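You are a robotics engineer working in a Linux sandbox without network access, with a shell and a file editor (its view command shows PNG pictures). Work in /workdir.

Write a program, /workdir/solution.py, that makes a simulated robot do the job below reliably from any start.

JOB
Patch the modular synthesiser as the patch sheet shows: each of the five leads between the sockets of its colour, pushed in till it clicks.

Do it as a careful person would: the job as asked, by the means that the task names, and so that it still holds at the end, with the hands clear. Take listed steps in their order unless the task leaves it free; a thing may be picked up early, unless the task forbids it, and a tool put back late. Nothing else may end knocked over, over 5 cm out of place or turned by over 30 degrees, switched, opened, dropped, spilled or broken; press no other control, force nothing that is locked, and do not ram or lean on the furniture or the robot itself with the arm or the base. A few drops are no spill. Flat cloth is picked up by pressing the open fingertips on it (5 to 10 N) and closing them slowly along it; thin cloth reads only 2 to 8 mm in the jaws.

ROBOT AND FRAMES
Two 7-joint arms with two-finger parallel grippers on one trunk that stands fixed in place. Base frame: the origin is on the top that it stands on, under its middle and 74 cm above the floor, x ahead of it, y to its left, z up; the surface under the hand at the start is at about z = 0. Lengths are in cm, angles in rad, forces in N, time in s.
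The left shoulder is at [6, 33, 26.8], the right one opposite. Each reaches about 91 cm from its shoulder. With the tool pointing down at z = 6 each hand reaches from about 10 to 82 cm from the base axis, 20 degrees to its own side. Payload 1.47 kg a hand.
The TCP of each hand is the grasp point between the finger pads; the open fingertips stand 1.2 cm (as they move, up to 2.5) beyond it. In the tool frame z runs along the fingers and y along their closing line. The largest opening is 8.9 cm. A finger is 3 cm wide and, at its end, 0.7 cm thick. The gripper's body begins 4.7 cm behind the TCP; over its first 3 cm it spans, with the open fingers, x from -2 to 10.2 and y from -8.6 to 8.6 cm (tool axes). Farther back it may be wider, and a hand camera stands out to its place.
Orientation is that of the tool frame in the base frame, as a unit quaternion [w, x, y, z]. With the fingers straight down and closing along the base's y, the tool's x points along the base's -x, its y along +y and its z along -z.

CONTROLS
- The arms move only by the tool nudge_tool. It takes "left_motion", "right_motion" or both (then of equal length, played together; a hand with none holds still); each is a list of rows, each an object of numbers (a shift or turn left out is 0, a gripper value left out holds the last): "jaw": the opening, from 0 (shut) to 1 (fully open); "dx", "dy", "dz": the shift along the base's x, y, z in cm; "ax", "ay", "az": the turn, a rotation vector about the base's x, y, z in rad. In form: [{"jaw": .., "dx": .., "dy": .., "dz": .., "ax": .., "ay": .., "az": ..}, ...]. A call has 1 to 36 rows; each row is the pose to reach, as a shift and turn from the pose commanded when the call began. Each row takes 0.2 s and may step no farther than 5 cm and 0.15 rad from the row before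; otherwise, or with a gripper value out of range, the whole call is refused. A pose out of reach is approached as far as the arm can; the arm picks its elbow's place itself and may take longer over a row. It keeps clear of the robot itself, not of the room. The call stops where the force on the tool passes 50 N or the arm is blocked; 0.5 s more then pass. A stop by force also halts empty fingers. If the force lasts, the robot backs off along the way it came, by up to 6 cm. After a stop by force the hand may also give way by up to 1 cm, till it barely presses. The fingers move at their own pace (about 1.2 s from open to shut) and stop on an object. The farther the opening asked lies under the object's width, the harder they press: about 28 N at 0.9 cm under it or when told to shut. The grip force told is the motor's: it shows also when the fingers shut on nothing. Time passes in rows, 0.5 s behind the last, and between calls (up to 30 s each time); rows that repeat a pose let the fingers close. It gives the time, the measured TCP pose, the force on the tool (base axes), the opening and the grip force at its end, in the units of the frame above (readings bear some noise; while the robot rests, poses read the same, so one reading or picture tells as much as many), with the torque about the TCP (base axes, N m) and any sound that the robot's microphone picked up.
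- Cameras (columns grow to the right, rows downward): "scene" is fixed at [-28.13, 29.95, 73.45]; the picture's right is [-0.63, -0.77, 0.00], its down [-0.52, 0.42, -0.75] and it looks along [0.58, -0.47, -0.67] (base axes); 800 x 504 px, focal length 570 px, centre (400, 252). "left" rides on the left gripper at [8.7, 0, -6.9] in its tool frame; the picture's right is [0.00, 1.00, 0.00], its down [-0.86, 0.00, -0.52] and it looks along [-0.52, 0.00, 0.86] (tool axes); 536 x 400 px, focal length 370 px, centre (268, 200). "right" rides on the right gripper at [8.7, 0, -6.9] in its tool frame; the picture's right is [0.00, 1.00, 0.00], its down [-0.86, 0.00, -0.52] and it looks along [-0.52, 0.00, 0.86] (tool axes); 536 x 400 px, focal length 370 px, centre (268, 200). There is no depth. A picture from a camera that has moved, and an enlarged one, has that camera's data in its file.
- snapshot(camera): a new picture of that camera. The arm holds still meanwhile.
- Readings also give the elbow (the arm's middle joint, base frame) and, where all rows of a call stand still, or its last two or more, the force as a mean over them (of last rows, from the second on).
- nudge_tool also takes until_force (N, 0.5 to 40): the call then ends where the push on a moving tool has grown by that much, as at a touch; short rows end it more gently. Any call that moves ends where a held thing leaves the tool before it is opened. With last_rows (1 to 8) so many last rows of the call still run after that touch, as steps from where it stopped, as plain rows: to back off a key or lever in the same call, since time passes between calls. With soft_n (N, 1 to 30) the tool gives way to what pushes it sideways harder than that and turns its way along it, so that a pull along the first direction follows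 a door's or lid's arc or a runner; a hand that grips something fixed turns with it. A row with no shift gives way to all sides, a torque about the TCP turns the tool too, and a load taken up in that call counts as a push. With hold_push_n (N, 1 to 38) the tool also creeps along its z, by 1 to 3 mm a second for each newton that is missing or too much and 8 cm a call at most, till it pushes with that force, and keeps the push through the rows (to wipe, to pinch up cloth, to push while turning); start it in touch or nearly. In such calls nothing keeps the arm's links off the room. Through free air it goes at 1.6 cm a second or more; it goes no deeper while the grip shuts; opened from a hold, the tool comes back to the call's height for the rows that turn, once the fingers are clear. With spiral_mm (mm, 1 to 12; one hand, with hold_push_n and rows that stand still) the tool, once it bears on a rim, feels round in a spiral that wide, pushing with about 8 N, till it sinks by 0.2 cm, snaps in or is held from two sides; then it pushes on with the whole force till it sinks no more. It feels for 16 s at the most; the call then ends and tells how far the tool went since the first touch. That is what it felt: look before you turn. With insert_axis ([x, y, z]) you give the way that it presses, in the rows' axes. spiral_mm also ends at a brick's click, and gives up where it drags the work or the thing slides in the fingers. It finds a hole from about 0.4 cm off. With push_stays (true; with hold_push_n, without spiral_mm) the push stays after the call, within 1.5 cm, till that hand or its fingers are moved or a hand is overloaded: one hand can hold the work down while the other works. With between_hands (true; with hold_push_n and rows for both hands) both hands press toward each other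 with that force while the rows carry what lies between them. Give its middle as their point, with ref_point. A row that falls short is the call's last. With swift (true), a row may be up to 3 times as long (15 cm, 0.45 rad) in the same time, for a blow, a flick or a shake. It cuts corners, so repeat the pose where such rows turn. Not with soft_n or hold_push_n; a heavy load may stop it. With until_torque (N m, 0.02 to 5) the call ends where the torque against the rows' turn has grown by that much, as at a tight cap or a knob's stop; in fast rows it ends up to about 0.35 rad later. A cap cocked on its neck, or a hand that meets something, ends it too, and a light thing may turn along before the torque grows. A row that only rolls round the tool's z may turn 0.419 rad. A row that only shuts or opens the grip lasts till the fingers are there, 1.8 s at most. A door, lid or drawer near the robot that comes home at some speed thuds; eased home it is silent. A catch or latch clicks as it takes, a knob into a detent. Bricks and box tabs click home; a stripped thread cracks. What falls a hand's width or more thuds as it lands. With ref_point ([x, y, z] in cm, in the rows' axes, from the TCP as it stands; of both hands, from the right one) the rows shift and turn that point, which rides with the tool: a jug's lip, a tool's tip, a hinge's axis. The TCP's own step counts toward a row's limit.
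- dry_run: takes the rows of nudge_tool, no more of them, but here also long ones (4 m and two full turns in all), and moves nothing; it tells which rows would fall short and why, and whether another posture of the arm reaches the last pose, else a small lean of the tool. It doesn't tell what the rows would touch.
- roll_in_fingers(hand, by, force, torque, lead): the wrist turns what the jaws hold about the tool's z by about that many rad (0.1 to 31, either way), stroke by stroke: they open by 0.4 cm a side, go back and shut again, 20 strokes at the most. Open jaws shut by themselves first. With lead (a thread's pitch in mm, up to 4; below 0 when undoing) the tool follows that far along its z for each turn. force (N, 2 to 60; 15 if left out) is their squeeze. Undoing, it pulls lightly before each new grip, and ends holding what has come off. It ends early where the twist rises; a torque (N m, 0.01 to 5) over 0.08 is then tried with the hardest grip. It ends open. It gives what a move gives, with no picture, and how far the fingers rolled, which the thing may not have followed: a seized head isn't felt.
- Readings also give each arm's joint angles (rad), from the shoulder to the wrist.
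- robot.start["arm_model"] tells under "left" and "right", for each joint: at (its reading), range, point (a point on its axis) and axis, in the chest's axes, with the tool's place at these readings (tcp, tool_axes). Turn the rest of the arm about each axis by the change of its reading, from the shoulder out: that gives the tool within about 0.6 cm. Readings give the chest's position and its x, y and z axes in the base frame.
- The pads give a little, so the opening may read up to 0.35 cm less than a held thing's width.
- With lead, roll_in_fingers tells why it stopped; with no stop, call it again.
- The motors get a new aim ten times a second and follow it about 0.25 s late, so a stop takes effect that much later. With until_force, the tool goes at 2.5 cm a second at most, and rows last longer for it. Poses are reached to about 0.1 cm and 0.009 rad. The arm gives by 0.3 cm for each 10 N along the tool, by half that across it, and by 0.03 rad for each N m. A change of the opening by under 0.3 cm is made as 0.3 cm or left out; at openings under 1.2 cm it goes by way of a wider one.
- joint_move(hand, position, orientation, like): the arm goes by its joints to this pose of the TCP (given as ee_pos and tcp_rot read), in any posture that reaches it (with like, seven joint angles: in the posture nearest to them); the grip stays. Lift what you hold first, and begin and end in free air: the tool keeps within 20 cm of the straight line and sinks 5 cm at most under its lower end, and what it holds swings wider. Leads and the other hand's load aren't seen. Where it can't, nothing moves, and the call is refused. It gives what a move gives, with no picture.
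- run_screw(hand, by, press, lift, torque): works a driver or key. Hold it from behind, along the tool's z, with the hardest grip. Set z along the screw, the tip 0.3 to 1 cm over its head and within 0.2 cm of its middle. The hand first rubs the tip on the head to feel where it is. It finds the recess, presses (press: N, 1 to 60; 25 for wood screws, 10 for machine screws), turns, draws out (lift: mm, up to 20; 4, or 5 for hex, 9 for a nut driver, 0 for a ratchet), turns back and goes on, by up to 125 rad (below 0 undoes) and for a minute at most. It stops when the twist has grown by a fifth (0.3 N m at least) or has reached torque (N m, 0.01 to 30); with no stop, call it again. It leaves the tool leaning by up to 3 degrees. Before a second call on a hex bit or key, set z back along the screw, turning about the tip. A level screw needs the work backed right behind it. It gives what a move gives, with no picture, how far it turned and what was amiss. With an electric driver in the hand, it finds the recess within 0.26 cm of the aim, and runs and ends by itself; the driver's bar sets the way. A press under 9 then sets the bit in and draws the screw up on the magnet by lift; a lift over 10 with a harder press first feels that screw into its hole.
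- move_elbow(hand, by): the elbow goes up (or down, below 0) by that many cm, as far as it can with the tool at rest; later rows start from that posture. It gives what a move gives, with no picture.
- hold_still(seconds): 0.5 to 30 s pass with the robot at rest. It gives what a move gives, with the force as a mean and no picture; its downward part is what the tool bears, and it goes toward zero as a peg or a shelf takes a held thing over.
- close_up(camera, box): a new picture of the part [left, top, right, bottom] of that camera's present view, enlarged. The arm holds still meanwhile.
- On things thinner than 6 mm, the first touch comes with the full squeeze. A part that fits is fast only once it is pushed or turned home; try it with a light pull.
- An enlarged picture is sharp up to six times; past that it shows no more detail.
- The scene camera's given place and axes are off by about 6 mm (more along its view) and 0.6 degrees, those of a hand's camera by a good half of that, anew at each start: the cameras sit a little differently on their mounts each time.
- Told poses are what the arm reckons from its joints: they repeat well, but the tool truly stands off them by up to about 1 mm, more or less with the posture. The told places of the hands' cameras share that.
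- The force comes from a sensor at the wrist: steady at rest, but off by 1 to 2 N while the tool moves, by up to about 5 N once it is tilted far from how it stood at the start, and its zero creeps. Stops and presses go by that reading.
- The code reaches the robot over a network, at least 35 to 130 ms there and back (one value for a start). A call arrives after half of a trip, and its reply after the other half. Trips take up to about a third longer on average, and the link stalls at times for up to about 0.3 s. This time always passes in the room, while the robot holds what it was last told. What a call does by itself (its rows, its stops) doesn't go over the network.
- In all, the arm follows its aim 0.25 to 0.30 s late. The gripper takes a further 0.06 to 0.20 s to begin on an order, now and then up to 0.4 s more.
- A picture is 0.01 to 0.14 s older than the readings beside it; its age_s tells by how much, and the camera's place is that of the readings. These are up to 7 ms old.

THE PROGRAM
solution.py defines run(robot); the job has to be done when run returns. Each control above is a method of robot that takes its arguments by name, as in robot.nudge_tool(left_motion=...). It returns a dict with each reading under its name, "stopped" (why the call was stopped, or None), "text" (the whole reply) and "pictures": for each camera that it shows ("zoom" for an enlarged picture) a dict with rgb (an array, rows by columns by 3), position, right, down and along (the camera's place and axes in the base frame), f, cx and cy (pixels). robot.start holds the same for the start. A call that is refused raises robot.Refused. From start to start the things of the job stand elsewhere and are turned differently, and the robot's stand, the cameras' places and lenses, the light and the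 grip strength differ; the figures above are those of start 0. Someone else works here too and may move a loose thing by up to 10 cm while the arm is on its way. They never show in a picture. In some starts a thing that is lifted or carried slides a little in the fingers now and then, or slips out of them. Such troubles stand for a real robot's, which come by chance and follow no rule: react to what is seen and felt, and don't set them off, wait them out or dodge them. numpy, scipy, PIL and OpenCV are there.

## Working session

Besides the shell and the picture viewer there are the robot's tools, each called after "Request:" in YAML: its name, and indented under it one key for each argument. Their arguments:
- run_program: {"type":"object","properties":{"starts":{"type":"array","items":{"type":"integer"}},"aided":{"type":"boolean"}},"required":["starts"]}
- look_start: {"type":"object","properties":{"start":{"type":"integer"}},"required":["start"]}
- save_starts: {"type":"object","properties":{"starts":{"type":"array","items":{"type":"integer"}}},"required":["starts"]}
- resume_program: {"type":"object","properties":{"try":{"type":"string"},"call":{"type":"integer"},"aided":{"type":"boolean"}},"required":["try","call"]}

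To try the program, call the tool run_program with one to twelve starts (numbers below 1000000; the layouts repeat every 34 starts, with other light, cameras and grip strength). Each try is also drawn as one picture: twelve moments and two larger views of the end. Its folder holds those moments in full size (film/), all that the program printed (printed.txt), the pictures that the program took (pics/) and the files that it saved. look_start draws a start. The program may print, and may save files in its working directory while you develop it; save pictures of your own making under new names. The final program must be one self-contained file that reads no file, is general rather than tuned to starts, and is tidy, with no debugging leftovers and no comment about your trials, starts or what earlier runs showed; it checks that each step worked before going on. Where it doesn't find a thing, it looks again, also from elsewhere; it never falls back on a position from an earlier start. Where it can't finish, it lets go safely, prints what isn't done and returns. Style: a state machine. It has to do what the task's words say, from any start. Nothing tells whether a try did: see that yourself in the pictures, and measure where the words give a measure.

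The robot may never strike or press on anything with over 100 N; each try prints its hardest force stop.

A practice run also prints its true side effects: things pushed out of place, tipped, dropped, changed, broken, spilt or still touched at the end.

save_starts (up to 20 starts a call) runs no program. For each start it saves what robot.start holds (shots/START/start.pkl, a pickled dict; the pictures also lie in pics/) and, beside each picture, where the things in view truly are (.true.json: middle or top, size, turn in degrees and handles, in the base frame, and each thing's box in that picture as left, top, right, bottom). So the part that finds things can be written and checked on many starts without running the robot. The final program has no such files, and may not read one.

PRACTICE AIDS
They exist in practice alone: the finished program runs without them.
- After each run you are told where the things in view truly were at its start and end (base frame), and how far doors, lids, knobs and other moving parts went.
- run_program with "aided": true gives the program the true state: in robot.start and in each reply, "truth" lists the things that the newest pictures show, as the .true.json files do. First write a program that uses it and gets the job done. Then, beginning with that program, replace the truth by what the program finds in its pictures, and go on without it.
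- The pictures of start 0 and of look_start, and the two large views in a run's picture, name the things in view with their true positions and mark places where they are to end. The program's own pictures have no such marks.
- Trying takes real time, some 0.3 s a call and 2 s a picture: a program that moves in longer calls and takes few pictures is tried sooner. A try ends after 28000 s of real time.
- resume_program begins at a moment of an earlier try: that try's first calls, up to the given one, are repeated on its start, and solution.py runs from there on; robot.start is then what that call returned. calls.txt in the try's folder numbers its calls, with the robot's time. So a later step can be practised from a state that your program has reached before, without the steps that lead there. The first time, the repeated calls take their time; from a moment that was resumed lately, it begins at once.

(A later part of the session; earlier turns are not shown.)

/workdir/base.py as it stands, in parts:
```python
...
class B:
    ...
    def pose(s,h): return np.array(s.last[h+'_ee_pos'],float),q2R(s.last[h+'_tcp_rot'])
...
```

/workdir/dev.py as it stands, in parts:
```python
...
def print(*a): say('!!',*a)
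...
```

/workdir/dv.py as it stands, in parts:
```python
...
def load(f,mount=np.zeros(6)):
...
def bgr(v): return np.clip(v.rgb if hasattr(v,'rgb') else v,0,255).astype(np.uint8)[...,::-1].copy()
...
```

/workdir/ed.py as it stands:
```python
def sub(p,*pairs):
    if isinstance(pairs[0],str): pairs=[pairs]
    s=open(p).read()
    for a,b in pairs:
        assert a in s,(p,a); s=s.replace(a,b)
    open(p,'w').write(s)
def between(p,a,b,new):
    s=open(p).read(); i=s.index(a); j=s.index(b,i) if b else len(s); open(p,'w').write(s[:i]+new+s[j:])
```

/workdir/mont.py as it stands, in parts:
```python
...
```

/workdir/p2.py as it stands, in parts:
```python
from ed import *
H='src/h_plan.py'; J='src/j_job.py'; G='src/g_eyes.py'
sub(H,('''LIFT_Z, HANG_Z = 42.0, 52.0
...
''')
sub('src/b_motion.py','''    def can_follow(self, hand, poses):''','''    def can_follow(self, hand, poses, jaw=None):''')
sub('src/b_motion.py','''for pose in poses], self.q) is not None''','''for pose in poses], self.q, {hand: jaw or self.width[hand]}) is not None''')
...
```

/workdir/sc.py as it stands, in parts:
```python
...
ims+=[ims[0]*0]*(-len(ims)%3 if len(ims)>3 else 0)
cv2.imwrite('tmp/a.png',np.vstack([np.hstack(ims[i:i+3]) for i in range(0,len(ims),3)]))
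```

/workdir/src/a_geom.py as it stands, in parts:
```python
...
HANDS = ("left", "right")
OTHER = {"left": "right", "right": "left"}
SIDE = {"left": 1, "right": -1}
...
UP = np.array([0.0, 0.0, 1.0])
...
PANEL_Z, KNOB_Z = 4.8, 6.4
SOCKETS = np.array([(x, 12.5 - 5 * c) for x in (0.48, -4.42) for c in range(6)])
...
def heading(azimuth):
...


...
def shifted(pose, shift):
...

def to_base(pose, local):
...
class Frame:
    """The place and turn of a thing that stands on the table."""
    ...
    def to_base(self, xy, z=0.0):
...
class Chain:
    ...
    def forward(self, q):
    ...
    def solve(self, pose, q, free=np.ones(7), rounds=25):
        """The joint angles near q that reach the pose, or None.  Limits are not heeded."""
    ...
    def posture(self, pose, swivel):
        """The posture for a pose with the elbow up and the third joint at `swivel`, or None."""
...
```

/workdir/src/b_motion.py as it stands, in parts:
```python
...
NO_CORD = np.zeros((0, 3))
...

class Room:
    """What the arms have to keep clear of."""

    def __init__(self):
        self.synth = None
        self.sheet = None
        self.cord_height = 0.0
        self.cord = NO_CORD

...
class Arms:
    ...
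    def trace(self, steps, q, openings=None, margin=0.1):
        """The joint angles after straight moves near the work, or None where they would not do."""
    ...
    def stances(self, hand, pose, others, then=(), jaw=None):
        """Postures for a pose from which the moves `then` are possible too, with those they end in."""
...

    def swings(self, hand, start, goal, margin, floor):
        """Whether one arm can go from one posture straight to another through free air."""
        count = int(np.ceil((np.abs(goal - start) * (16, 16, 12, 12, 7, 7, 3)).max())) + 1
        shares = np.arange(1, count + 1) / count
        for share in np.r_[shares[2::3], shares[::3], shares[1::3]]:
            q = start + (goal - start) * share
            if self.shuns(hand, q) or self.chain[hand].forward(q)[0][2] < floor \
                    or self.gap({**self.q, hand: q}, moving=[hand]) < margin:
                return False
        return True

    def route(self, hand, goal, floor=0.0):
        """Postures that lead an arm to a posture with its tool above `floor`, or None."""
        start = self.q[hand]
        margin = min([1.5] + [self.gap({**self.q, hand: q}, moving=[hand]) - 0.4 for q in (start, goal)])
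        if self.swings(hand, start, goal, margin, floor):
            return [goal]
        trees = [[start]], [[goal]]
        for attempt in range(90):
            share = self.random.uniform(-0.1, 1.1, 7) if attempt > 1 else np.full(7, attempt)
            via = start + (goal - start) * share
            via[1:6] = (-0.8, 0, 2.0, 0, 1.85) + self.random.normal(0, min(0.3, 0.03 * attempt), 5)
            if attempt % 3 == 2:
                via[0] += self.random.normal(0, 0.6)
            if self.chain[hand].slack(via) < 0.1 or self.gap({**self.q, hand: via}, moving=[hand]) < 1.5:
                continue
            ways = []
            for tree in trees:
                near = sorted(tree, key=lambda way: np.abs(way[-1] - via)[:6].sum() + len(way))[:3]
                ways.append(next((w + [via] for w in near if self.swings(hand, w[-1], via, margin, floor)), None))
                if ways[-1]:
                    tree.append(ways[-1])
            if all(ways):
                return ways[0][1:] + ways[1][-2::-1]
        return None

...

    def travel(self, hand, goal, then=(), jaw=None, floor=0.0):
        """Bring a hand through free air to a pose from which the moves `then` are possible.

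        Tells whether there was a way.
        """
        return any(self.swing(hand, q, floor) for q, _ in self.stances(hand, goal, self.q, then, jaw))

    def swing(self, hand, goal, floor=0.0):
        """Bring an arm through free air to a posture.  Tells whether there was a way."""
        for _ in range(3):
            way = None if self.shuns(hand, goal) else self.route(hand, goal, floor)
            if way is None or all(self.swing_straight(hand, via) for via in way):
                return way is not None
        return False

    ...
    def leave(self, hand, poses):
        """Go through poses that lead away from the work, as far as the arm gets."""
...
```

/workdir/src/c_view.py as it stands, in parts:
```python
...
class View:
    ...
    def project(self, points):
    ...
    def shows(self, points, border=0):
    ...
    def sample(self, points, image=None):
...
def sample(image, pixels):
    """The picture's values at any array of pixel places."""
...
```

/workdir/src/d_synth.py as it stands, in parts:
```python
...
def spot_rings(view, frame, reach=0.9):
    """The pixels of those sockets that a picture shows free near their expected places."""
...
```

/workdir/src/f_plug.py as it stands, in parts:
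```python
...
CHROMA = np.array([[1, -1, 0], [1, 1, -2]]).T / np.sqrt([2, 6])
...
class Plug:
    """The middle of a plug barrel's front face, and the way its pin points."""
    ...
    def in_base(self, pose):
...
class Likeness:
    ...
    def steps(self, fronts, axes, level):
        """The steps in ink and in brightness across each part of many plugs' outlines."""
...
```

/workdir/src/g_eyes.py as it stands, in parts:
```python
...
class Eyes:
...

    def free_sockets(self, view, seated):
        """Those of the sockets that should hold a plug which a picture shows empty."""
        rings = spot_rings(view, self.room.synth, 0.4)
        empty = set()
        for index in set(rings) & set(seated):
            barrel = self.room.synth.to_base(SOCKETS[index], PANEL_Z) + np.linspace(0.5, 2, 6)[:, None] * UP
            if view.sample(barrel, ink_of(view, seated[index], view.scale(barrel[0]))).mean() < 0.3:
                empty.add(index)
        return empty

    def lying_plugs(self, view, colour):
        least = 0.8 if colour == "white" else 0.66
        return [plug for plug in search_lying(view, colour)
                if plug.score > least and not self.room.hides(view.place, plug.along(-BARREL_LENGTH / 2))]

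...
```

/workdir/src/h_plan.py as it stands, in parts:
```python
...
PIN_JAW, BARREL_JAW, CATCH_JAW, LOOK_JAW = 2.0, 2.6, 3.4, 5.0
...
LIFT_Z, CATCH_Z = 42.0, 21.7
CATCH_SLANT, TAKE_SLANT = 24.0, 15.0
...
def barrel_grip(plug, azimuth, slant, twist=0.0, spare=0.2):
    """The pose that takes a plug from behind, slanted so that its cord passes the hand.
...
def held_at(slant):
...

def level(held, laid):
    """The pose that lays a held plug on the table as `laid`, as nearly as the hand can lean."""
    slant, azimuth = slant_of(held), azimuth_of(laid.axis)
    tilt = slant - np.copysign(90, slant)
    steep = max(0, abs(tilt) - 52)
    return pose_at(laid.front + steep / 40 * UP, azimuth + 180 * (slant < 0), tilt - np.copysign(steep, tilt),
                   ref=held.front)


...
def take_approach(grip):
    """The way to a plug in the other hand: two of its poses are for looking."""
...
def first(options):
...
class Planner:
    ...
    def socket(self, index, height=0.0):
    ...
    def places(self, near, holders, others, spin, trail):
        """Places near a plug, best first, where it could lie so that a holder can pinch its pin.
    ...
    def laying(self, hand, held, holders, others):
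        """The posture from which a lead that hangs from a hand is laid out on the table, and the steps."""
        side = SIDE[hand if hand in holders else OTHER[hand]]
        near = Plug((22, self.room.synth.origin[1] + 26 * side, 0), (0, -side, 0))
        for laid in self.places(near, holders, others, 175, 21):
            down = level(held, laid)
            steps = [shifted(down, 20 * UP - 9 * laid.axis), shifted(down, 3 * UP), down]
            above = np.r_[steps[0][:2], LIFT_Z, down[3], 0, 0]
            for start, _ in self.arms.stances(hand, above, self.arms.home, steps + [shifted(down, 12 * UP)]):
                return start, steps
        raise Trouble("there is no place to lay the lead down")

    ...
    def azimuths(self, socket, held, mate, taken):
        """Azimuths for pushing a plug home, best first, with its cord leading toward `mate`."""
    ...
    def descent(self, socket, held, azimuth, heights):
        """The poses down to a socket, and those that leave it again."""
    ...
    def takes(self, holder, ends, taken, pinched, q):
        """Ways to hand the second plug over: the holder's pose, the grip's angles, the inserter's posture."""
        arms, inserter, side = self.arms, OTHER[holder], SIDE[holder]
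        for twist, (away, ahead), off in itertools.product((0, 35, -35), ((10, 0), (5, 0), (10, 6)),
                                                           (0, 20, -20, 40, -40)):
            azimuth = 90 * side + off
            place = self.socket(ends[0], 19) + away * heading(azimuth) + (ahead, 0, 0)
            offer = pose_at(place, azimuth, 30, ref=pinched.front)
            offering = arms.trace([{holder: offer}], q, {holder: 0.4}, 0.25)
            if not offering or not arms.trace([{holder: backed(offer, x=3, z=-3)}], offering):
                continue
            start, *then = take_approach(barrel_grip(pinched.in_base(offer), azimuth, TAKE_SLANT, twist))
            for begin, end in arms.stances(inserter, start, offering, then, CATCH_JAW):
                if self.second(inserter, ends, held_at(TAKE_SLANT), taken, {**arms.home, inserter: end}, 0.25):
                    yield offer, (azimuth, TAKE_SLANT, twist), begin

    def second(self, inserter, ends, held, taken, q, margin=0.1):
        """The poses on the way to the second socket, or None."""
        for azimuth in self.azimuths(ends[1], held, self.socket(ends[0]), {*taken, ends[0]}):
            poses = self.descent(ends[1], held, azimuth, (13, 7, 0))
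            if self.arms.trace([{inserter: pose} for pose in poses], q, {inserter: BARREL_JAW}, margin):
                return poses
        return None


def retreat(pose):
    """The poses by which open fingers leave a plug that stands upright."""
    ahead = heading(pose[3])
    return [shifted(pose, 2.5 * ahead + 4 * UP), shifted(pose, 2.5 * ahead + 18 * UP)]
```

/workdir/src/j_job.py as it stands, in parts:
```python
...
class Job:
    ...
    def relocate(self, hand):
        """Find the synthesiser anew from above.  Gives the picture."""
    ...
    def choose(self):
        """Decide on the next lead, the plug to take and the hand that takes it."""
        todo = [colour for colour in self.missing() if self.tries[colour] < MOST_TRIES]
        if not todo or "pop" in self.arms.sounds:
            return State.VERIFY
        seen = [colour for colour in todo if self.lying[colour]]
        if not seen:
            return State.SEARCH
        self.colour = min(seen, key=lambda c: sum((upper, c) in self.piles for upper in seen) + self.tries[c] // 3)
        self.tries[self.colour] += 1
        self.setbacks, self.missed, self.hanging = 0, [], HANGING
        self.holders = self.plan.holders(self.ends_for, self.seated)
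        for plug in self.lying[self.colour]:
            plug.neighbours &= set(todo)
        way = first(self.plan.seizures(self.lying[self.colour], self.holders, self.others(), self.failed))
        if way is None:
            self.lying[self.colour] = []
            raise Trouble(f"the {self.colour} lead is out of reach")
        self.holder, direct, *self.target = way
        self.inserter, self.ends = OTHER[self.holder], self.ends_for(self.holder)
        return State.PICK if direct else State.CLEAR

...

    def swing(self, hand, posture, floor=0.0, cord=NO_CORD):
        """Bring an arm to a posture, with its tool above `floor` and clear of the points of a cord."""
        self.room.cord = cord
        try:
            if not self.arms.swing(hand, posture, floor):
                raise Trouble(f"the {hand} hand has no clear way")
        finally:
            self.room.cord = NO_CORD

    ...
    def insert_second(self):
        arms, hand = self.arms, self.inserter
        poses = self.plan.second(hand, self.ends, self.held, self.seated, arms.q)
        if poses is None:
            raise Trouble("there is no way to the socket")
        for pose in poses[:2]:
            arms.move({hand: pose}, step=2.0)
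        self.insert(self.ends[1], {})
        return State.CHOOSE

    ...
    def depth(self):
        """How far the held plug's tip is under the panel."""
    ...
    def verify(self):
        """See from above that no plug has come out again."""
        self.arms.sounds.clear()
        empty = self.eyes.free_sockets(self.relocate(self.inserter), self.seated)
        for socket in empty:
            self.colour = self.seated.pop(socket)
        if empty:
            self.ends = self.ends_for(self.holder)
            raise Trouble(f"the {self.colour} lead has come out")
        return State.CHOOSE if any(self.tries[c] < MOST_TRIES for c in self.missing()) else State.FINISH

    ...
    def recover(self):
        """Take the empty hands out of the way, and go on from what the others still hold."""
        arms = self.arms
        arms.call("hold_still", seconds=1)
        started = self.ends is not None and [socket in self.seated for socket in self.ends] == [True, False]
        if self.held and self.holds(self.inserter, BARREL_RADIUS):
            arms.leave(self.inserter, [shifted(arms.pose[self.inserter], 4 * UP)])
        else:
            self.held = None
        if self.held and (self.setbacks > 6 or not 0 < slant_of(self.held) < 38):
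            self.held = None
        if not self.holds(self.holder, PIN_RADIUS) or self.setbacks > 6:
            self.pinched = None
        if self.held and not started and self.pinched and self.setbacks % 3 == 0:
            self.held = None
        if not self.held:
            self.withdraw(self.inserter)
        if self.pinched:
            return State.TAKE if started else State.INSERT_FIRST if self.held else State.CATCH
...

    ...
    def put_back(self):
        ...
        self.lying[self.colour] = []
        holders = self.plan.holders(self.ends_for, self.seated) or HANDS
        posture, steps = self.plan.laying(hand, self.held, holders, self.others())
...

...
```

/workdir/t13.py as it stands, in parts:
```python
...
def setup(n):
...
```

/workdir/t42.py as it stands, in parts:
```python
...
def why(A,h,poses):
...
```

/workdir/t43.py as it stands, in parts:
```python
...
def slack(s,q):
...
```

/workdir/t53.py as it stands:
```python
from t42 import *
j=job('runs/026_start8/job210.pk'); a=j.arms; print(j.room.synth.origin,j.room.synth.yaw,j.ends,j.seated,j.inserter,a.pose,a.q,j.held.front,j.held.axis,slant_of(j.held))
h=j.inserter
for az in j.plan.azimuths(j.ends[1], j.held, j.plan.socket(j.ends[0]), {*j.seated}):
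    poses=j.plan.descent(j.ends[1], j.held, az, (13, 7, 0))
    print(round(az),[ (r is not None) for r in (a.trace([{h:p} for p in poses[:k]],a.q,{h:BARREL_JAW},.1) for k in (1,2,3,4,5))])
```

```bash
cd /workdir; cat t13.py | head -20; sed -i 's/^from t42 import \*/from t42 import *\nimport types\nm=sys.modules["solmod"]=types.ModuleType("solmod")\nfor k,v in list(globals().items()):\n    if isinstance(v,type): setattr(m,k,v)\ndef job(f): return pickle.load(open(f,"rb"))[0]/' t53.py; cat >> t53.py <<'E'
    print('    ',why(a,h,poses))
E
python t53.py 2>&1 | tail -30 | cut -c1-220
```

```text
from dv import *
L=pickle.load(open('tmp/layouts.pkl','rb'))
PATCH=dict(red=[0,1],yellow=[2,7],green=[4,8],blue=[3,6],white=[9,10])
class Fake:
    class Refused(Exception): pass
    def __init__(s,n): s.start=pickle.load(open(f'shots/{n}/start.pkl','rb'))
def setup(n):
    room=Room(); a=Arms(Fake(n),room); l=L[n]; room.synth=Frame(*l['synth']); room.sheet=Frame(*(l['sheet'] or (38,l['synth'][1],0)))
    return a,room,Planner(a,room),{c:[Plug(p+.9*heading(az),heading(az)) for p,az in ps] for c,ps in l['plugs'].items()}
if __name__=='__main__':
  for n in range(int(sys.argv[1]),34,2):
    a,room,P,plugs=setup(n); t=time.time(); out=[]; taken=[]
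    for c in('red','white','yellow','green','blue'):
        txt=c[0]+':'
        for h in HANDS:
            ends=sorted(PATCH[c],key=lambda i:SIDE[h]*SOCKETS[i][1])
            pk=[x for x in (P.pick(h,p) for p in plugs.get(c,[])) if x]
            fit=P.lead_fits(h,ends,taken)
            txt+=(h[0].upper() if fit else h[0])+('%.1f'%min(pk)[0] if pk else '---')
        out.append(txt); taken+=PATCH[c]
[17.96 -5.37  0.  ] 4.9753999044335675 [10, 9] {0: 'red', 1: 'red', 10: 'white'} right {'left': array([24.93, 50.03, 40.06, 45.03, -0.15, -0.06]), 'right': array([ 14.14,  -5.6 ,  25.88,  90.13, -44.43,   0.31])} {'left'
95 [False, False, False, False, False]
     (array([14., -7., 22., 94.,  5.,  0.]), {'sheet': 8.82, 'ball': 11.0, 'room': 8.23, 'own': 13.89, 'other': 10.0, 'slack': -0.05})
115 [False, False, False, False, False]
     (array([ 14.,  -7.,  22., 108.,  -2.,   0.]), {'sheet': 7.09, 'ball': 11.0, 'room': 7.09, 'own': 13.48, 'other': 12.47, 'slack': 0.01})
135 [False, False, False, False, False]
     (array([ 14.,  -7.,  22., 124.,   0.,   0.]), {'sheet': 6.55, 'ball': 11.0, 'room': 6.55, 'own': 13.09, 'other': 11.62, 'slack': -0.07})
40 [True, False, False, False, False]
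     (array([14., -8., 18., 40., 15.,  0.]), {'sheet': 10.26, 'ball': 11.0, 'room': 9.33, 'own': 14.38, 'other': 12.27, 'slack': 0.01})
150 [False, False, False, False, False]
     (array([ 14.,  -7.,  23., 130.,  -5.,   0.]), {'sheet': 5.42, 'ball': 11.0, 'room': 5.42, 'own': 12.7, 'other': 13.75, 'slack': -0.03})
165 [False, False, False, False, False]
     (array([ 14.,  -7.,  23., 135.,  -9.,   0.]), {'sheet': 4.6, 'ball': 11.0, 'room': 4.6, 'own': 12.47, 'other': 15.44, 'slack': -0.01})
25 [True, True, False, False, False]
     (array([14., -8., 11., 25., 15.,  0.]), {'sheet': 10.16, 'ball': 11.0, 'room': 4.47, 'own': 14.28, 'other': 14.8, 'slack': -0.01})
55 [False, False, False, False, False]
     (array([14., -8., 21., 55., 15.,  0.]), {'sheet': 10.19, 'ball': 11.0, 'room': 10.19, 'own': 15.03, 'other': 10.27, 'slack': -0.04})
75 [False, False, False, False, False]
     (array([14., -7., 22., 77.,  6.,  0.]), {'sheet': 9.73, 'ball': 11.0, 'room': 9.52, 'own': 13.89, 'other': 10.45, 'slack': -0.01})
```

```bash
cd /workdir; sed -n 130,225p src/a_geom.py; cat > t54.py <<'E'
exec(open('t53.py').read().split("h=j.inserter")[0].replace('print(','(',1))
h='right'; C=a.chain[h]; print(a.q[h]); print(C.__dict__.keys())
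poses=j.plan.descent(9,j.held,95,(13,7,0)); q=a.q[h]; s=a.pose[h]
for g in poses[:3]:
    for t in (.5,1): q=C.solve(s+(g-s)*t,q); print(q)
    s=g
for sw in (0,.7,-.7,1.2,-1.2): print(sw,C.posture(poses[2],sw))
E
python t54.py 2>&1 | cut -c1-200
```

```text
    (5, -2.5, 0, 49, 4.8), (5, -2.5, 0, 56, 5.8),
    (5, -2.5, 2.5, 63.6, 4.8), (5, -2.5, -2.5, 63.6, 4.8),
    (6, -10.1, 0, 64, 5.0), (6, -10.1, 0, 69.5, 4.6)])
# Balls that cover the hand: place in the tool frame, radius, share of the opening.
HAND_BALLS = np.array([
    (0, 0, -14, 4.3, 0), (0, 0, -10, 4.0, 0), (0, 2.6, -7, 2.4, 0), (0, -2.6, -7, 2.4, 0),
    (-3.8, 0, -10.2, 2.2, 0), (6.2, 0, -10.2, 1.4, 0), (9.0, 0, -7.3, 2.3, 0),
    (0, 3.4, -4, 1.6, 0.36), (0, -3.4, -4, 1.6, -0.36),
    (0, 0.9, -1.2, 1.6, 0.5), (0, -0.9, -1.2, 1.6, -0.5),
    (0.8, 0.3, 1.6, 0.75, 0.5), (0.8, -0.3, 1.6, 0.75, -0.5),
    (-0.8, 0.3, 1.6, 0.75, 0.5), (-0.8, -0.3, 1.6, 0.75, -0.5)])
RADII = np.r_[ARM_BALLS[:, 4], HAND_BALLS[:, 3]]
ARM = slice(0, len(ARM_BALLS))
TRUNK = slice(0, 10)
MOVING = slice(10, None)
FOREHAND = slice(len(ARM_BALLS) - 4, None)
FINGERS = slice(len(RADII) - 6, None)


class Chain:
    """The kinematics of one arm, solved the way its controller does."""

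    def __init__(self, model, chest):
        self.low, self.high = np.array(model["range"]).T
        self.low[3] = 0.55  # the elbow stays bent
        self._set(np.array(model["point"]) + chest, np.array(model["axis"]),
                  np.array(model["tcp"]) + chest, np.array(model["tool_axes"]).T)
        tcp, axes, points, joint_axes, _, _ = self.forward(-np.array(model["at"]))
        self._set(points, joint_axes, tcp, axes)
        self.shoulder = points[0]

    def _set(self, points, joint_axes, tcp, axes):
        self.points, self.tcp, self.axes = points, tcp, axes
        self.joint_axes = joint_axes / np.linalg.norm(joint_axes, axis=1)[:, None]
        self.cross = np.array([np.cross(np.eye(3), a) for a in self.joint_axes])
        self.cross2 = self.cross @ self.cross

    def forward(self, q):
        steps = (np.eye(3) + np.sin(q)[:, None, None] * self.cross
                 + (1 - np.cos(q))[:, None, None] * self.cross2)
        turns, shifts = np.empty((8, 3, 3)), np.zeros((8, 3))
        turns[0] = np.eye(3)
        points = np.empty((7, 3))
        for i in range(7):
            points[i] = turns[i] @ self.points[i] + shifts[i]
            turns[i + 1] = turns[i] @ steps[i]
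            shifts[i + 1] = points[i] - turns[i + 1] @ self.points[i]
        joint_axes = np.einsum("nij,nj->ni", turns[:7], self.joint_axes)
        return (turns[7] @ self.tcp + shifts[7], turns[7] @ self.axes,
                points, joint_axes, turns, shifts)

    def solve(self, pose, q, free=np.ones(7), rounds=25):
        """The joint angles near q that reach the pose, or None.  Limits are not heeded."""
        goal = axes_of(pose)
        for _ in range(rounds):
            tcp, axes, points, a, _, _ = self.forward(q)
            error = np.r_[(pose[:3] - tcp) / 30, rotvec_of(goal @ axes.T)]
            if np.abs(error).max() < 2e-3:
                return q
            lever = (tcp - points) / 30
            jacobian = free * np.vstack([(a[:, [1, 2, 0]] * lever[:, [2, 0, 1]]
                                          - a[:, [2, 0, 1]] * lever[:, [1, 2, 0]]).T, a.T])
            step = jacobian.T @ np.linalg.solve(jacobian @ jacobian.T + 1e-4 * np.eye(6), error)
            q = q + step * min(1, 0.5 / np.abs(step).max())
        return None

    def posture(self, pose, swivel):
        """The posture for a pose with the elbow up and the third joint at `swivel`, or None."""
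        wrist = to_base(pose, (0, 0, -22)) - self.shoulder
        stretch = np.clip(np.linalg.norm(wrist) / 66, 0.15, 0.95)
        bend = np.pi - 2 * np.arcsin(stretch)
        lean = np.arctan2(np.hypot(*wrist[:2]), wrist[2]) - bend / 2
        outward = np.arctan2(wrist[1], wrist[0]) * self.joint_axes[0, 2]
        q = np.array([outward - swivel, lean, swivel, bend, 0, np.pi - lean - bend, 0])
        _, axes, _, joint_axes, _, _ = self.forward(q)
        along, x, goal = joint_axes[6], axes[:, 0], axes_of(pose)[:, 0]
        q[6] = np.arctan2(np.cross(x, goal) @ along, x @ goal)
        q = self.solve(pose, q, np.arange(7) != 2)
        if q is None:
            return None
        q[::2] = (q[::2] + np.pi) % (2 * np.pi) - np.pi
        return q if self.slack(q) > 0.1 else None

    def slack(self, q):
        """How far the nearest joint is from its limit."""
        return min((q - self.low).min(), (self.high - q).min())

    def balls(self, q, opening):
        tcp, axes, _, _, turns, shifts = self.forward(q)
        link = ARM_BALLS[:, 0].astype(int)
        arm = np.einsum("nij,nj->ni", turns[link], ARM_BALLS[:, 1:4] + self.shoulder) + shifts[link]
        hand = HAND_BALLS[:, :3] + np.outer(HAND_BALLS[:, 4], [0, opening, 0])
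        return np.vstack([arm, tcp + hand @ axes.T])
[ 2.53 -1.29 -0.53  2.8   2.03 -1.08 -2.19]
dict_keys(['low', 'high', 'points', 'tcp', 'axes', 'joint_axes', 'cross', 'cross2', 'shoulder'])
[ 2.81 -0.98 -0.86  2.46  2.28 -1.28 -2.42]
[ 3.24 -0.78 -1.39  2.18  2.47 -1.48 -2.6 ]
[ 3.27 -0.79 -1.46  2.23  2.43 -1.41 -2.58]
[ 3.31 -0.8  -1.53  2.26  2.38 -1.35 -2.55]
[ 3.36 -0.82 -1.63  2.3   2.32 -1.27 -2.52]
[ 3.42 -0.85 -1.73  2.33  2.25 -1.2  -2.48]
0 [ 1.33 -0.22  0.    2.73 -0.11  0.89 -0.25]
0.7 [ 0.66 -0.29  0.7   2.73  0.13  0.89 -0.43]
-0.7 [ 2.01 -0.29 -0.7   2.72 -0.33  0.92 -0.07]
1.2 [ 0.19 -0.55  1.2   2.71  0.5   0.98 -0.74]
-1.2 [ 2.5  -0.56 -1.2   2.69 -0.66  1.08  0.21]
```

```bash
cd /workdir; cat > t54.py <<'E'
exec(open('t53.py').read().split("j=job(")[0])
j=job('runs/026_start8/job194.pk'); a=j.arms; h=j.inserter; C=a.chain[h]; print(C.low,C.high)
for k,(offer,angles,post) in enumerate(j.plan.takes(j.holder,j.ends,j.seated,j.pinched,a.q)):
    print(offer,angles,post); q=post
    for p in take_approach(barrel_grip(j.pinched.in_base(offer),*angles))[1:]: 
        q=a.trace([{h:p}],{h:q})[h]
    print('   ',q)
    if k>5: break
E
python t54.py 2>&1 | cut -c1-200; grep -n "^\(19[4-9]\|20[0-9]\)" runs/026_start8/calls.txt | cut -c1-200 | head -20
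```

```text
[-3.05 -2.02 -3.05  0.55 -3.05 -1.66 -3.05] [3.05 2.06 3.05 3.16 3.05 3.11 3.05]
[14.21 -0.85 24.8  90.   30.    0.  ] (90, 15.0, 0) [ 0.64 -1.78  0.    2.98  0.62  1.42 -0.85]
    [ 0.77 -1.47  0.26  3.11  0.93  0.99 -1.02]
[  9.97  -1.6   24.8  110.    30.     0.  ] (110, 15.0, 0) [ 0.14 -1.45  0.    2.84  0.82  1.84 -1.59]
    [ 0.21 -1.41  0.38  2.98  1.18  1.62 -1.63]
[22.16 -3.74 24.8  50.   30.    0.  ] (50, 15.0, 0) [ 1.97 -1.55  0.    2.94 -0.72  1.38  1.1 ]
    [ 1.8  -1.58 -0.44  3.09 -1.11  1.15  1.04]
[20.21 -0.85 24.8  90.   30.    0.  ] (90, 15.0, 0) [ 0.33 -1.47  0.    2.91  0.76  1.43 -1.24]
    [ 0.43 -1.18  0.28  2.98  1.09  1.06 -1.41]
[ 15.97  -1.6   24.8  110.    30.     0.  ] (110, 15.0, 0) [ 0.14 -1.15  0.    2.76  0.79  1.7  -1.74]
    [ 0.22 -1.04  0.29  2.87  1.08  1.42 -1.8 ]
[ 15.97  -1.6   24.8  110.    30.     0.  ] (110, 15.0, 0) [ 1.55 -1.75 -0.7   2.83 -0.34  1.29 -0.55]
    [ 1.65 -1.51 -0.94  2.95 -0.54  0.91 -0.56]
[24.44 -1.6  24.8  70.   30.    0.  ] (70, 15.0, 0) [ 0.87 -1.68  0.    3.03  0.29  1.03 -0.4 ]
    [ 0.97 -1.23 -0.03  3.12  0.37  0.49 -0.54]
194:194 358.2 s snapshot
195:195 359.9 s nudge_tool
196:196 365.2 s joint_move
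197:197 367.1 s nudge_tool
198:198 368.3 s nudge_tool
199:199 368.4 s close_up
200:200 369.7 s nudge_tool
201:201 369.8 s close_up
202:202 370.8 s nudge_tool
203:203 372.4 s nudge_tool
204:204 374.5 s nudge_tool
205:205 376.3 s nudge_tool
206:206 378.0 s nudge_tool
207:207 379.2 s nudge_tool
208:208 381.4 s joint_move
209:209 383.5 s joint_move
```

```bash
cd /workdir; cat > p3.py <<'E'
from ed import *
H='src/h_plan.py'; J='src/j_job.py'; G='src/g_eyes.py'; B='src/b_motion.py'
sub(B,('''    def swings(self, hand, start, goal, margin, floor):''','''    def swings(self, hand, start, goal, margin, within):'''),
('self.chain[hand].forward(q)[0][2] < floor \\','not within(self.chain[hand].forward(q)[0]) \\'),
('''    def route(self, hand, goal, floor=0.0):
        """Postures that lead an arm to a posture with its tool above `floor`, or None."""''','''    def route(self, hand, goal, within):
        """Postures that lead an arm to a posture, its tool keeping to places that `within` allows, or None."""'''),
('margin, floor)','margin, within)'),
('then=(), jaw=None, floor=0.0):','then=(), jaw=None, within=anywhere):'),
('self.swing(hand, q, floor)','self.swing(hand, q, within)'),
('def swing(self, hand, goal, floor=0.0):','def swing(self, hand, goal, within=anywhere):'),
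('self.route(hand, goal, floor)','self.route(hand, goal, within)'),
('''class Room:''','''def anywhere(place):
    return True


class Room:'''))
sub(J,('''    def swing(self, hand, posture, floor=0.0, cord=NO_CORD):''','''    def swing(self, hand, posture, floor=0.0, cord=NO_CORD):'''),
('if not self.arms.swing(hand, posture, floor):','if not self.arms.swing(hand, posture, lambda place: place[2] > floor):'),
('''        poses = self.plan.second(hand, self.ends, self.held, self.seated, arms.q)
        if poses is None:
''','''        anchor = self.plan.socket(self.ends[0], 3)
        # Where no straight way leads there, the arm changes its posture within the cord's reach.
        poses = self.plan.second(hand, self.ends, self.held, self.seated, arms.q) or first(
            poses for poses in self.plan.descents(self.ends, self.held, self.seated)
            if arms.travel(hand, shifted(poses[0], 3 * UP), poses, BARREL_JAW,
                           lambda place: np.linalg.norm(place - anchor) < 24))
        if poses is None:
'''),
('arms.leave(self.inserter, [shifted(arms.pose[self.inserter], 4 * UP)])','arms.leave(self.inserter, [shifted(arms.pose[self.inserter], max(0, self.depth() + 4) * UP)])'))
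between(H,'    def second(','\n\ndef retreat','''    def descents(self, ends, held, taken):
        """The ways down to the second socket, best first."""
        return [self.descent(ends[1], held, azimuth, (13, 7, 0))
                for azimuth in self.azimuths(ends[1], held, self.socket(ends[0]), {*taken, ends[0]})]

    def second(self, inserter, ends, held, taken, q, margin=0.1):
        """The best of them that the arm can follow from a posture, or None."""
        return first(poses for poses in self.descents(ends, held, taken)
                     if self.arms.trace([{inserter: pose} for pose in poses], q, {inserter: BARREL_JAW}, margin))
''')
sub(H,('''        for twist, (away, ahead), off in itertools.product((0, 35, -35), ((10, 0), (5, 0), (10, 6)),
                                                           (0, 20, -20, 40, -40)):''','''        for (twist, slack), (away, ahead), off in itertools.product(((0, 0.15), (35, 0.15), (-35, 0.15), (0, 0)),
                                                                    ((10, 0), (5, 0), (10, 6)), (0, 20, -20, 40, -40)):'''),
('''                if self.second(inserter, ends, held_at(TAKE_SLANT), taken, {**arms.home, inserter: end}, 0.25):''',
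'''                if arms.chain[inserter].slack(end) > slack \\
                        and self.second(inserter, ends, held_at(TAKE_SLANT), taken, {**arms.home, inserter: end}, 0.25):'''),
('''def level(held, laid):
    """The pose that lays a held plug on the table as `laid`, as nearly as the hand can lean."""''','''def level(held, laid, lean=52):
    """The pose that lays a held plug on the table as `laid`, as nearly as that lean of the hand allows."""'''),
('abs(tilt) - 52','abs(tilt) - lean'),('steep / 40 * UP','steep / 70 * UP'),
('''        for laid in self.places(near, holders, others, 175, 21):
            down = level(held, laid)
''','''        for laid, lean in ((laid, lean) for laid in self.places(near, holders, others, 175, 21) for lean in (52, 37, 22)):
            down = level(held, laid, lean)
'''))
E
python p3.py; cat > t55.py <<'E'
from t15 import *
for n in eval(sys.argv[1]):
    a,room,P,plugs=setup(n); a.q=dict(a.home); out=''; t=time.time()
    for h in HANDS:
        for sl in (15,24):
            for holders in ([h],[OTHER[h]]):
                try: post,steps=P.laying(h,held_at(sl),holders,[p for c in('green','blue') for p in plugs.get(c,[])]); out+=' %3.0f'%steps[-1][4]
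                except Trouble: out+='  --'
    print(n,out,'%.0f'%(time.time()-t),flush=True)
E
export OMP_NUM_THREADS=1; (timeout 400 python t55.py "range(0,34,4)" > tmp/o0 &  timeout 400 python t55.py "range(3,34,4)" > tmp/o1; wait; sort -n tmp/o0 tmp/o1)
```

```text
0  -22  -- -22  -- -52 -37 -52 -22 4
3  -52  -- -52  -- -52  -- -52  -- 21
4  -52  -- -52  -- -52  -- -52  -- 25
7  -22  -- -22  -- -22 -37 -22 -37 3
8  -22  -- -22  -- -52 -22 -52 -22 16
11  -52  -- -52  -- -52 -22 -52 -22 8
12  -22 -22 -22 -22 -22  -- -22  -- 8
15  -52  -- -52  -- -52  -- -52  -- 24
16  -52  -- -52  -- -52  -- -52  -- 26
19  -22 -22 -22 -22 -52  -- -22  -- 9
20  -22  -- -22  -- -52 -22 -52 -22 4
23  -52  -- -52  -- -52  -- -52  -- 25
24  -22  -- -22  -- -52 -37 -52 -37 3
27  -22 -52 -22 -52 -52  -- -52  -- 19
28  -52  -- -52  -- -22 -22 -22 -22 8
31  -22  -- -22  -- -52 -22 -52 -22 8
32  -22  -- -22  -- -52 -22 -52 -22 11
```

```bash
cd /workdir; ls runs/02[56]*/v*verify* runs/02[56]*/v*unplug*; cat > t56.py <<'E'
from dv import *
ims=[]
for f in sorted(glob.glob('runs/026*/v*verify*'))+sorted(glob.glob('runs/026*/v*unplug*')):
    v=load(f); fr=Frame(*v.d['synth']); rings=spot_rings(v,fr,.4); P=dict(red=[0,1],yellow=[2,7],green=[4,8],blue=[3,6],white=[9,10]); out=''
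    T=[t for t in v.d['truth'] if 'plug' in t['name']]; row=[]
    for c,e in P.items():
        for i in e:
            s=fr.to_base(SOCKETS[i],PANEL_Z); full=any(np.linalg.norm(t['centre']-s-.9*UP)<.8 for t in T)
            k=v.project(s).round().astype(int); im=cv2.resize(bgr(v)[k[1]-20:k[1]+20,k[0]-20:k[0]+20],(120,120),interpolation=cv2.INTER_CUBIC)
            cv2.putText(im,'%s %s'%('F' if full else 'e','ring' if i in rings else ''),(2,12),0,.45,(255,0,255)); row.append(im)
    ims.append(np.hstack(row))
cv2.imwrite('tmp/a.png',np.vstack(ims))
E
python t56.py
```

```text
runs/025_start21/v393_unplug_green.pkl
runs/025_start21/v414_unplug_green.pkl
runs/025_start9/v378_unplug_green.pkl
runs/025_start9/v399_unplug_green.pkl
runs/025_start9/v420_unplug_green.pkl
runs/025_start9/v441_unplug_green.pkl
runs/026_start1/v508_verify_blue.pkl
runs/026_start1/v519_unplug_blue.pkl
runs/026_start1/v647_verify_blue.pkl
runs/026_start14/v495_verify_blue.pkl
runs/026_start19/v397_verify_yellow.pkl
runs/026_start21/v489_verify_blue.pkl
runs/026_start4/v779_verify_red.pkl
runs/026_start8/v243_unplug_white.pkl
```

View /workdir/tmp/a.png

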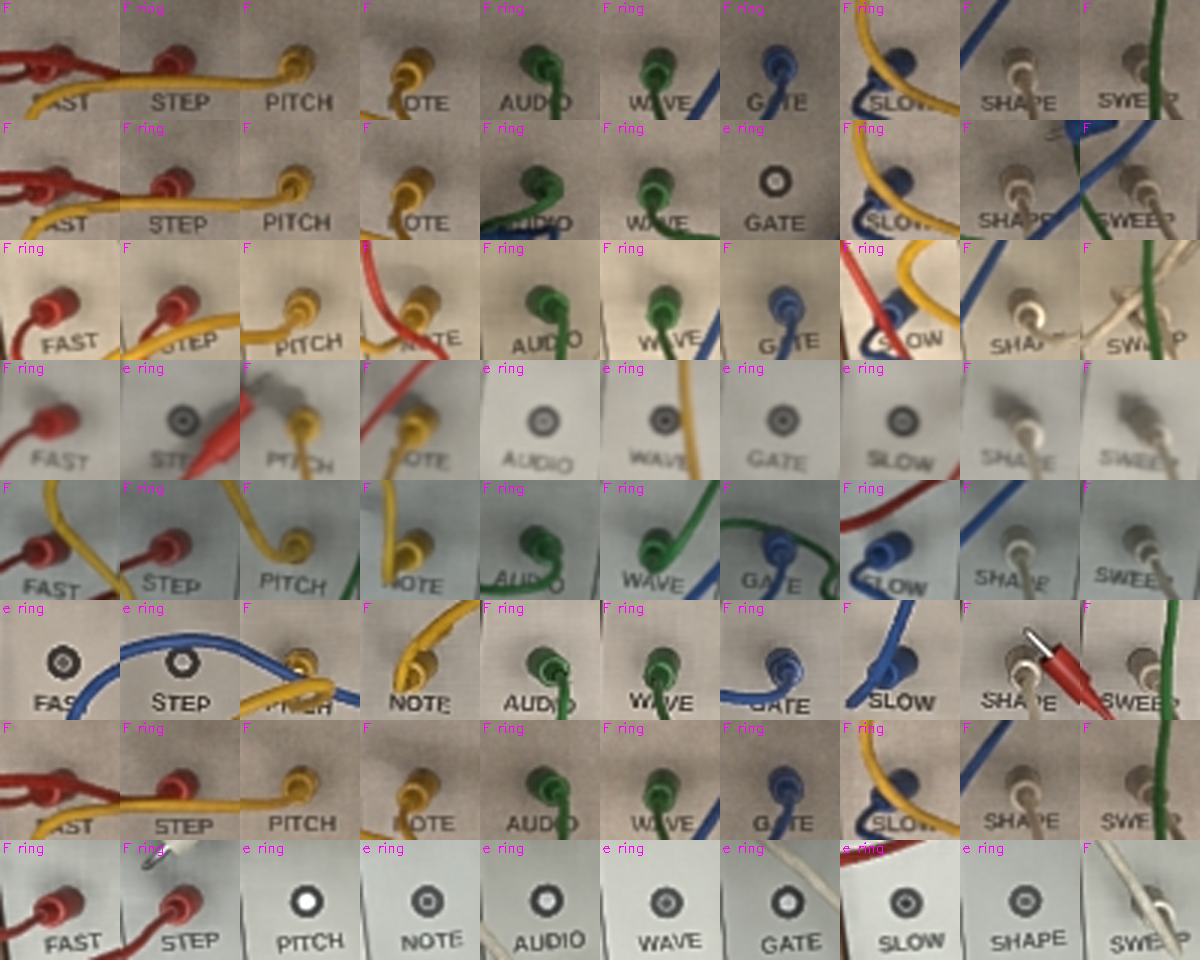

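```bash
cd /workdir; cat > p4.py <<'E'
from ed import *
H='src/h_plan.py'; J='src/j_job.py'; G='src/g_eyes.py'; B='src/b_motion.py'
between(G,'    def free_sockets','    def lying_plugs','''    def free_sockets(self, view, seated):
        """Those of the sockets that should hold a plug where a picture shows a bare, colourless ring."""
        circle = 0.45 * np.array([heading(azimuth) for azimuth in range(0, 360, 15)])
        empty = set()
        for index in set(spot_rings(view, self.room.synth, 0.4)) & set(seated):
            ring = view.sample(self.room.synth.to_base(SOCKETS[index], PANEL_Z) + circle)
            if np.median(np.linalg.norm(np.log(ring / view.cast + 12) @ CHROMA, axis=1)) < 0.13:
                empty.add(index)
        return empty

''')
sub(J,'''        empty = self.eyes.free_sockets(self.relocate(self.inserter), self.seated)
        for socket in empty:
''','''        empty = self.eyes.free_sockets(self.relocate(self.inserter), self.seated)
        for socket in empty:
''')
sub(H,'''        side = SIDE[hand if hand in holders else OTHER[hand]]
        near = Plug((22, self.room.synth.origin[1] + 26 * side, 0), (0, -side, 0))
        for laid, lean in ((laid, lean) for laid in self.places(near, holders, others, 175, 21) for lean in (52, 37, 22)):
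            down = level(held, laid, lean)
            steps = [shifted(down, 20 * UP - 9 * laid.axis), shifted(down, 3 * UP), down]
            above = np.r_[steps[0][:2], LIFT_Z, down[3], 0, 0]
            for start, _ in self.arms.stances(hand, above, self.arms.home, steps + [shifted(down, 12 * UP)]):
                return start, steps
''','''        for taker in sorted({hand, *holders}, key=lambda h: (h not in holders, h != hand)):
            near = Plug((22, self.room.synth.origin[1] + 26 * SIDE[taker], 0), (0, -SIDE[taker], 0))
            for laid in self.places(near, [taker], others, 175, 21):
                for down in (level(held, laid, lean) for lean in (52, 37, 22)):
                    steps = [shifted(down, 20 * UP - 9 * laid.axis), shifted(down, 3 * UP), down]
                    above = np.r_[steps[0][:2], LIFT_Z, down[3], 0, 0]
                    for start, _ in self.arms.stances(hand, above, self.arms.home, steps + [shifted(down, 12 * UP)]):
                        return start, steps
''')
sub(J,'self.plan.holders(self.ends_for, self.seated) or HANDS','self.plan.holders(self.ends_for, self.seated)')
E
python p4.py; cat > t56.py <<'E'
from dv import *
circle = 0.45 * np.array([heading(azimuth) for azimuth in range(0, 360, 15)]); R={}
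for f in sorted(glob.glob('runs/02[56]*/v*verify*'))+sorted(glob.glob('runs/02[56]*/v*unplug*'))+sorted(glob.glob('runs/026*/v*search*')):
    v=load(f); fr=Frame(*v.d['synth']); rings=spot_rings(v,fr,.4); P=dict(red=[0,1],yellow=[2,7],green=[4,8],blue=[3,6],white=[9,10]); out=''
    T=[t for t in v.d['truth'] if 'plug' in t['name']]; row=[]
    if len(rings)<5: continue
    for c,e in P.items():
        for i in e:
            s=fr.to_base(SOCKETS[i],PANEL_Z); full=any(np.linalg.norm(t['centre']-s-.9*UP)<.8 for t in T)
            if v.shows(s,10): R.setdefault((c if full else 'empty',i in rings),[]).append(np.median(np.linalg.norm(np.log(v.sample(s+circle) / v.cast + 12) @ CHROMA, axis=1)))
for k,x in sorted(R.items()): print(k,len(x),np.percentile(x,[0,10,50,90,100]))
E
python t56.py
```

```text
('blue', False) 3 [0.33 0.33 0.36 0.44 0.46]
('blue', True) 29 [0.11 0.2  0.35 0.39 0.42]
('empty', False) 2 [0.03 0.03 0.04 0.05 0.05]
('empty', True) 141 [0.01 0.02 0.02 0.05 0.29]
('green', False) 3 [0.5  0.51 0.53 0.55 0.55]
('green', True) 42 [0.12 0.17 0.21 0.26 0.36]
('red', False) 18 [0.41 0.42 0.48 0.58 0.7 ]
('red', True) 33 [0.24 0.35 0.43 0.5  0.54]
('white', False) 59 [0.01 0.02 0.04 0.09 0.12]
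('white', True) 3 [0.08 0.08 0.1  0.15 0.16]
('yellow', False) 54 [0.26 0.38 0.48 0.73 0.89]
('yellow', True) 4 [0.49 0.5  0.52 0.56 0.57]
```

```bash
cd /workdir; python sc.py 026s19:v313 026s19:v381 026s19:v390 026s19:310 026s19:393 026s19:v397; grep -n "pop" runs/02[3-6]*/log.txt | cut -c1-150; python - <<'E'
from dv import *
v=load(glob.glob('runs/026_start19/v390*')[0]); print(v.d['pose'],v.d['synth'])
E
```

```text
runs/023_start1/log.txt:8:   up ['heard: pop'] [ 26.52  -1.58  10.68 267.31  15.77   0.54] [ 0.7 -0.6 -0.2] depth -1.57 t258.0
runs/023_start1/log.txt:20:   up ['heard: pop'] [ 26.47  -1.59  10.69 270.02  15.53  -0.74] [ 0.6 -0.3  0. ] depth -1.58 t289.0
runs/023_start1/log.txt:26:   up ['heard: pop'] [ 26.57  -1.75  10.69 269.65  17.98   0.63] [ 0.3 -0.2 -0.4] depth -1.61 t301.4
runs/023_start1/log.txt:32:   up ['heard: pop'] [ 26.54  -1.65  10.7  268.34  16.34   0.16] [ 1.  -0.2 -0.4] depth -1.60 t327.5
runs/023_start1/log.txt:38:   up ['heard: pop'] [ 26.68  -1.71  10.67 268.49  17.96   1.8 ] [ 0.7 -0.3 -0.3] depth -1.59 t347.1
runs/023_start1/log.txt:44:   up ['heard: pop'] [ 26.67  -1.75  10.71 268.38  18.37   1.9 ] [ 0.8 -0.3 -0.5] depth -1.64 t368.0
runs/023_start1/log.txt:50:   up ['heard: pop'] [ 26.59  -1.51  10.65 269.78  15.03   0.44] [ 0.5 -0.3 -0.5] depth -1.53 t382.6
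runs/023_start1/log.txt:56:   up ['heard: pop'] [ 26.51  -1.64  10.67 269.47  14.54  -0.34] [ 0.7  0.  -0.1] depth -1.55 t409.5
runs/024_start1/log.txt:9:   #131  ['heard: pop'] [('left', [26.54, -1.58, 10.22], [0.6, -0.4, -0.5], 1.16)] d-1.09
runs/024_start1/log.txt:15:   #136  ['heard: pop'] [('left', [26.52, -1.59, 10.22], [0.7, -0.2, -0.4], 1.16)] d-1.09
runs/024_start1/log.txt:20:   #141  ['heard: pop'] [('left', [26.51, -1.4, 10.24], [0.8, -0.1, -0.3], 1.16)] d-1.11
runs/024_start1/log.txt:25:   #146  ['heard: pop'] [('left', [26.41, -1.5, 10.14], [0.4, -0.4, -0.5], 1.16)] d-1.01
runs/024_start1/log.txt:32:   #153  ['heard: pop'] [('left', [26.58, -1.6, 10.22], [0.6, -0.5, -0.4], 1.16)] d-1.09
runs/024_start1/log.txt:39:   #160  ['heard: pop'] [('left', [26.52, -1.63, 10.17], [0.6, -0.2, -0.3], 1.16)] d-1.04
runs/024_start1/log.txt:45:   #168  ['heard: pop'] [('left', [26.61, -1.59, 10.24], [0.5, -0.3, -0.4], 1.16)] d-1.06
runs/024_start1/log.txt:50:   #173  ['heard: pop'] [('left', [26.53, -1.15, 10.23], [0.3, -0.1, -0.3], 1.16)] d-1.07
runs/024_start1/log.txt:70:   #211  ['heard: pop'] [('left', [26.63, -1.49, 10.16], [0.6, -0.6, -0.3], 1.16)] d-0.91
runs/025_start19/log.txt:72:   #296  ['heard: pop'] [('right', [19.92, 18.37, 36.41], [-1.1, 0.8, 1.6], 1.15)] 
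runs/025_start21/log.txt:90:   #360  ['heard: pop'] [] 
runs/025_start9/log.txt:79:   #345  ['heard: pop'] [] 
runs/026_start1/log.txt:132:   #525  ['heard: pop'] [('right', [26.61, -12.37, 10.47], [0.4, -1.7, -0.8], 1.23)] 
runs/026_start19/log.txt:67:   #291  ['heard: pop'] [('left', [22.03, 19.47, 25.64], [-0.1, -0.2, 0.3], 2.59)] 
runs/026_start19/log.txt:100:   #377  ['heard: pop'] [('left', [24.3, 11.83, 11.84], [0.7, -0.1, 0.7], 1.15)] 
runs/026_start8/log.txt:61:   #249  ['heard: pop'] [('right', [15.4, -14.34, 10.38], [-0.6, -0.5, 0.5], 1.21)] 
{'left': array([ 24.42,  11.66,   7.85, 327.39,  16.19,  -0.06]), 'right': array([ 24.99, -50.05,  40.  , 314.87,  -0.21,  -0.09])} (np.float64(22.9403578054112), np.float64(9.88134490469133), np.float64(-6.892424317972685))
```

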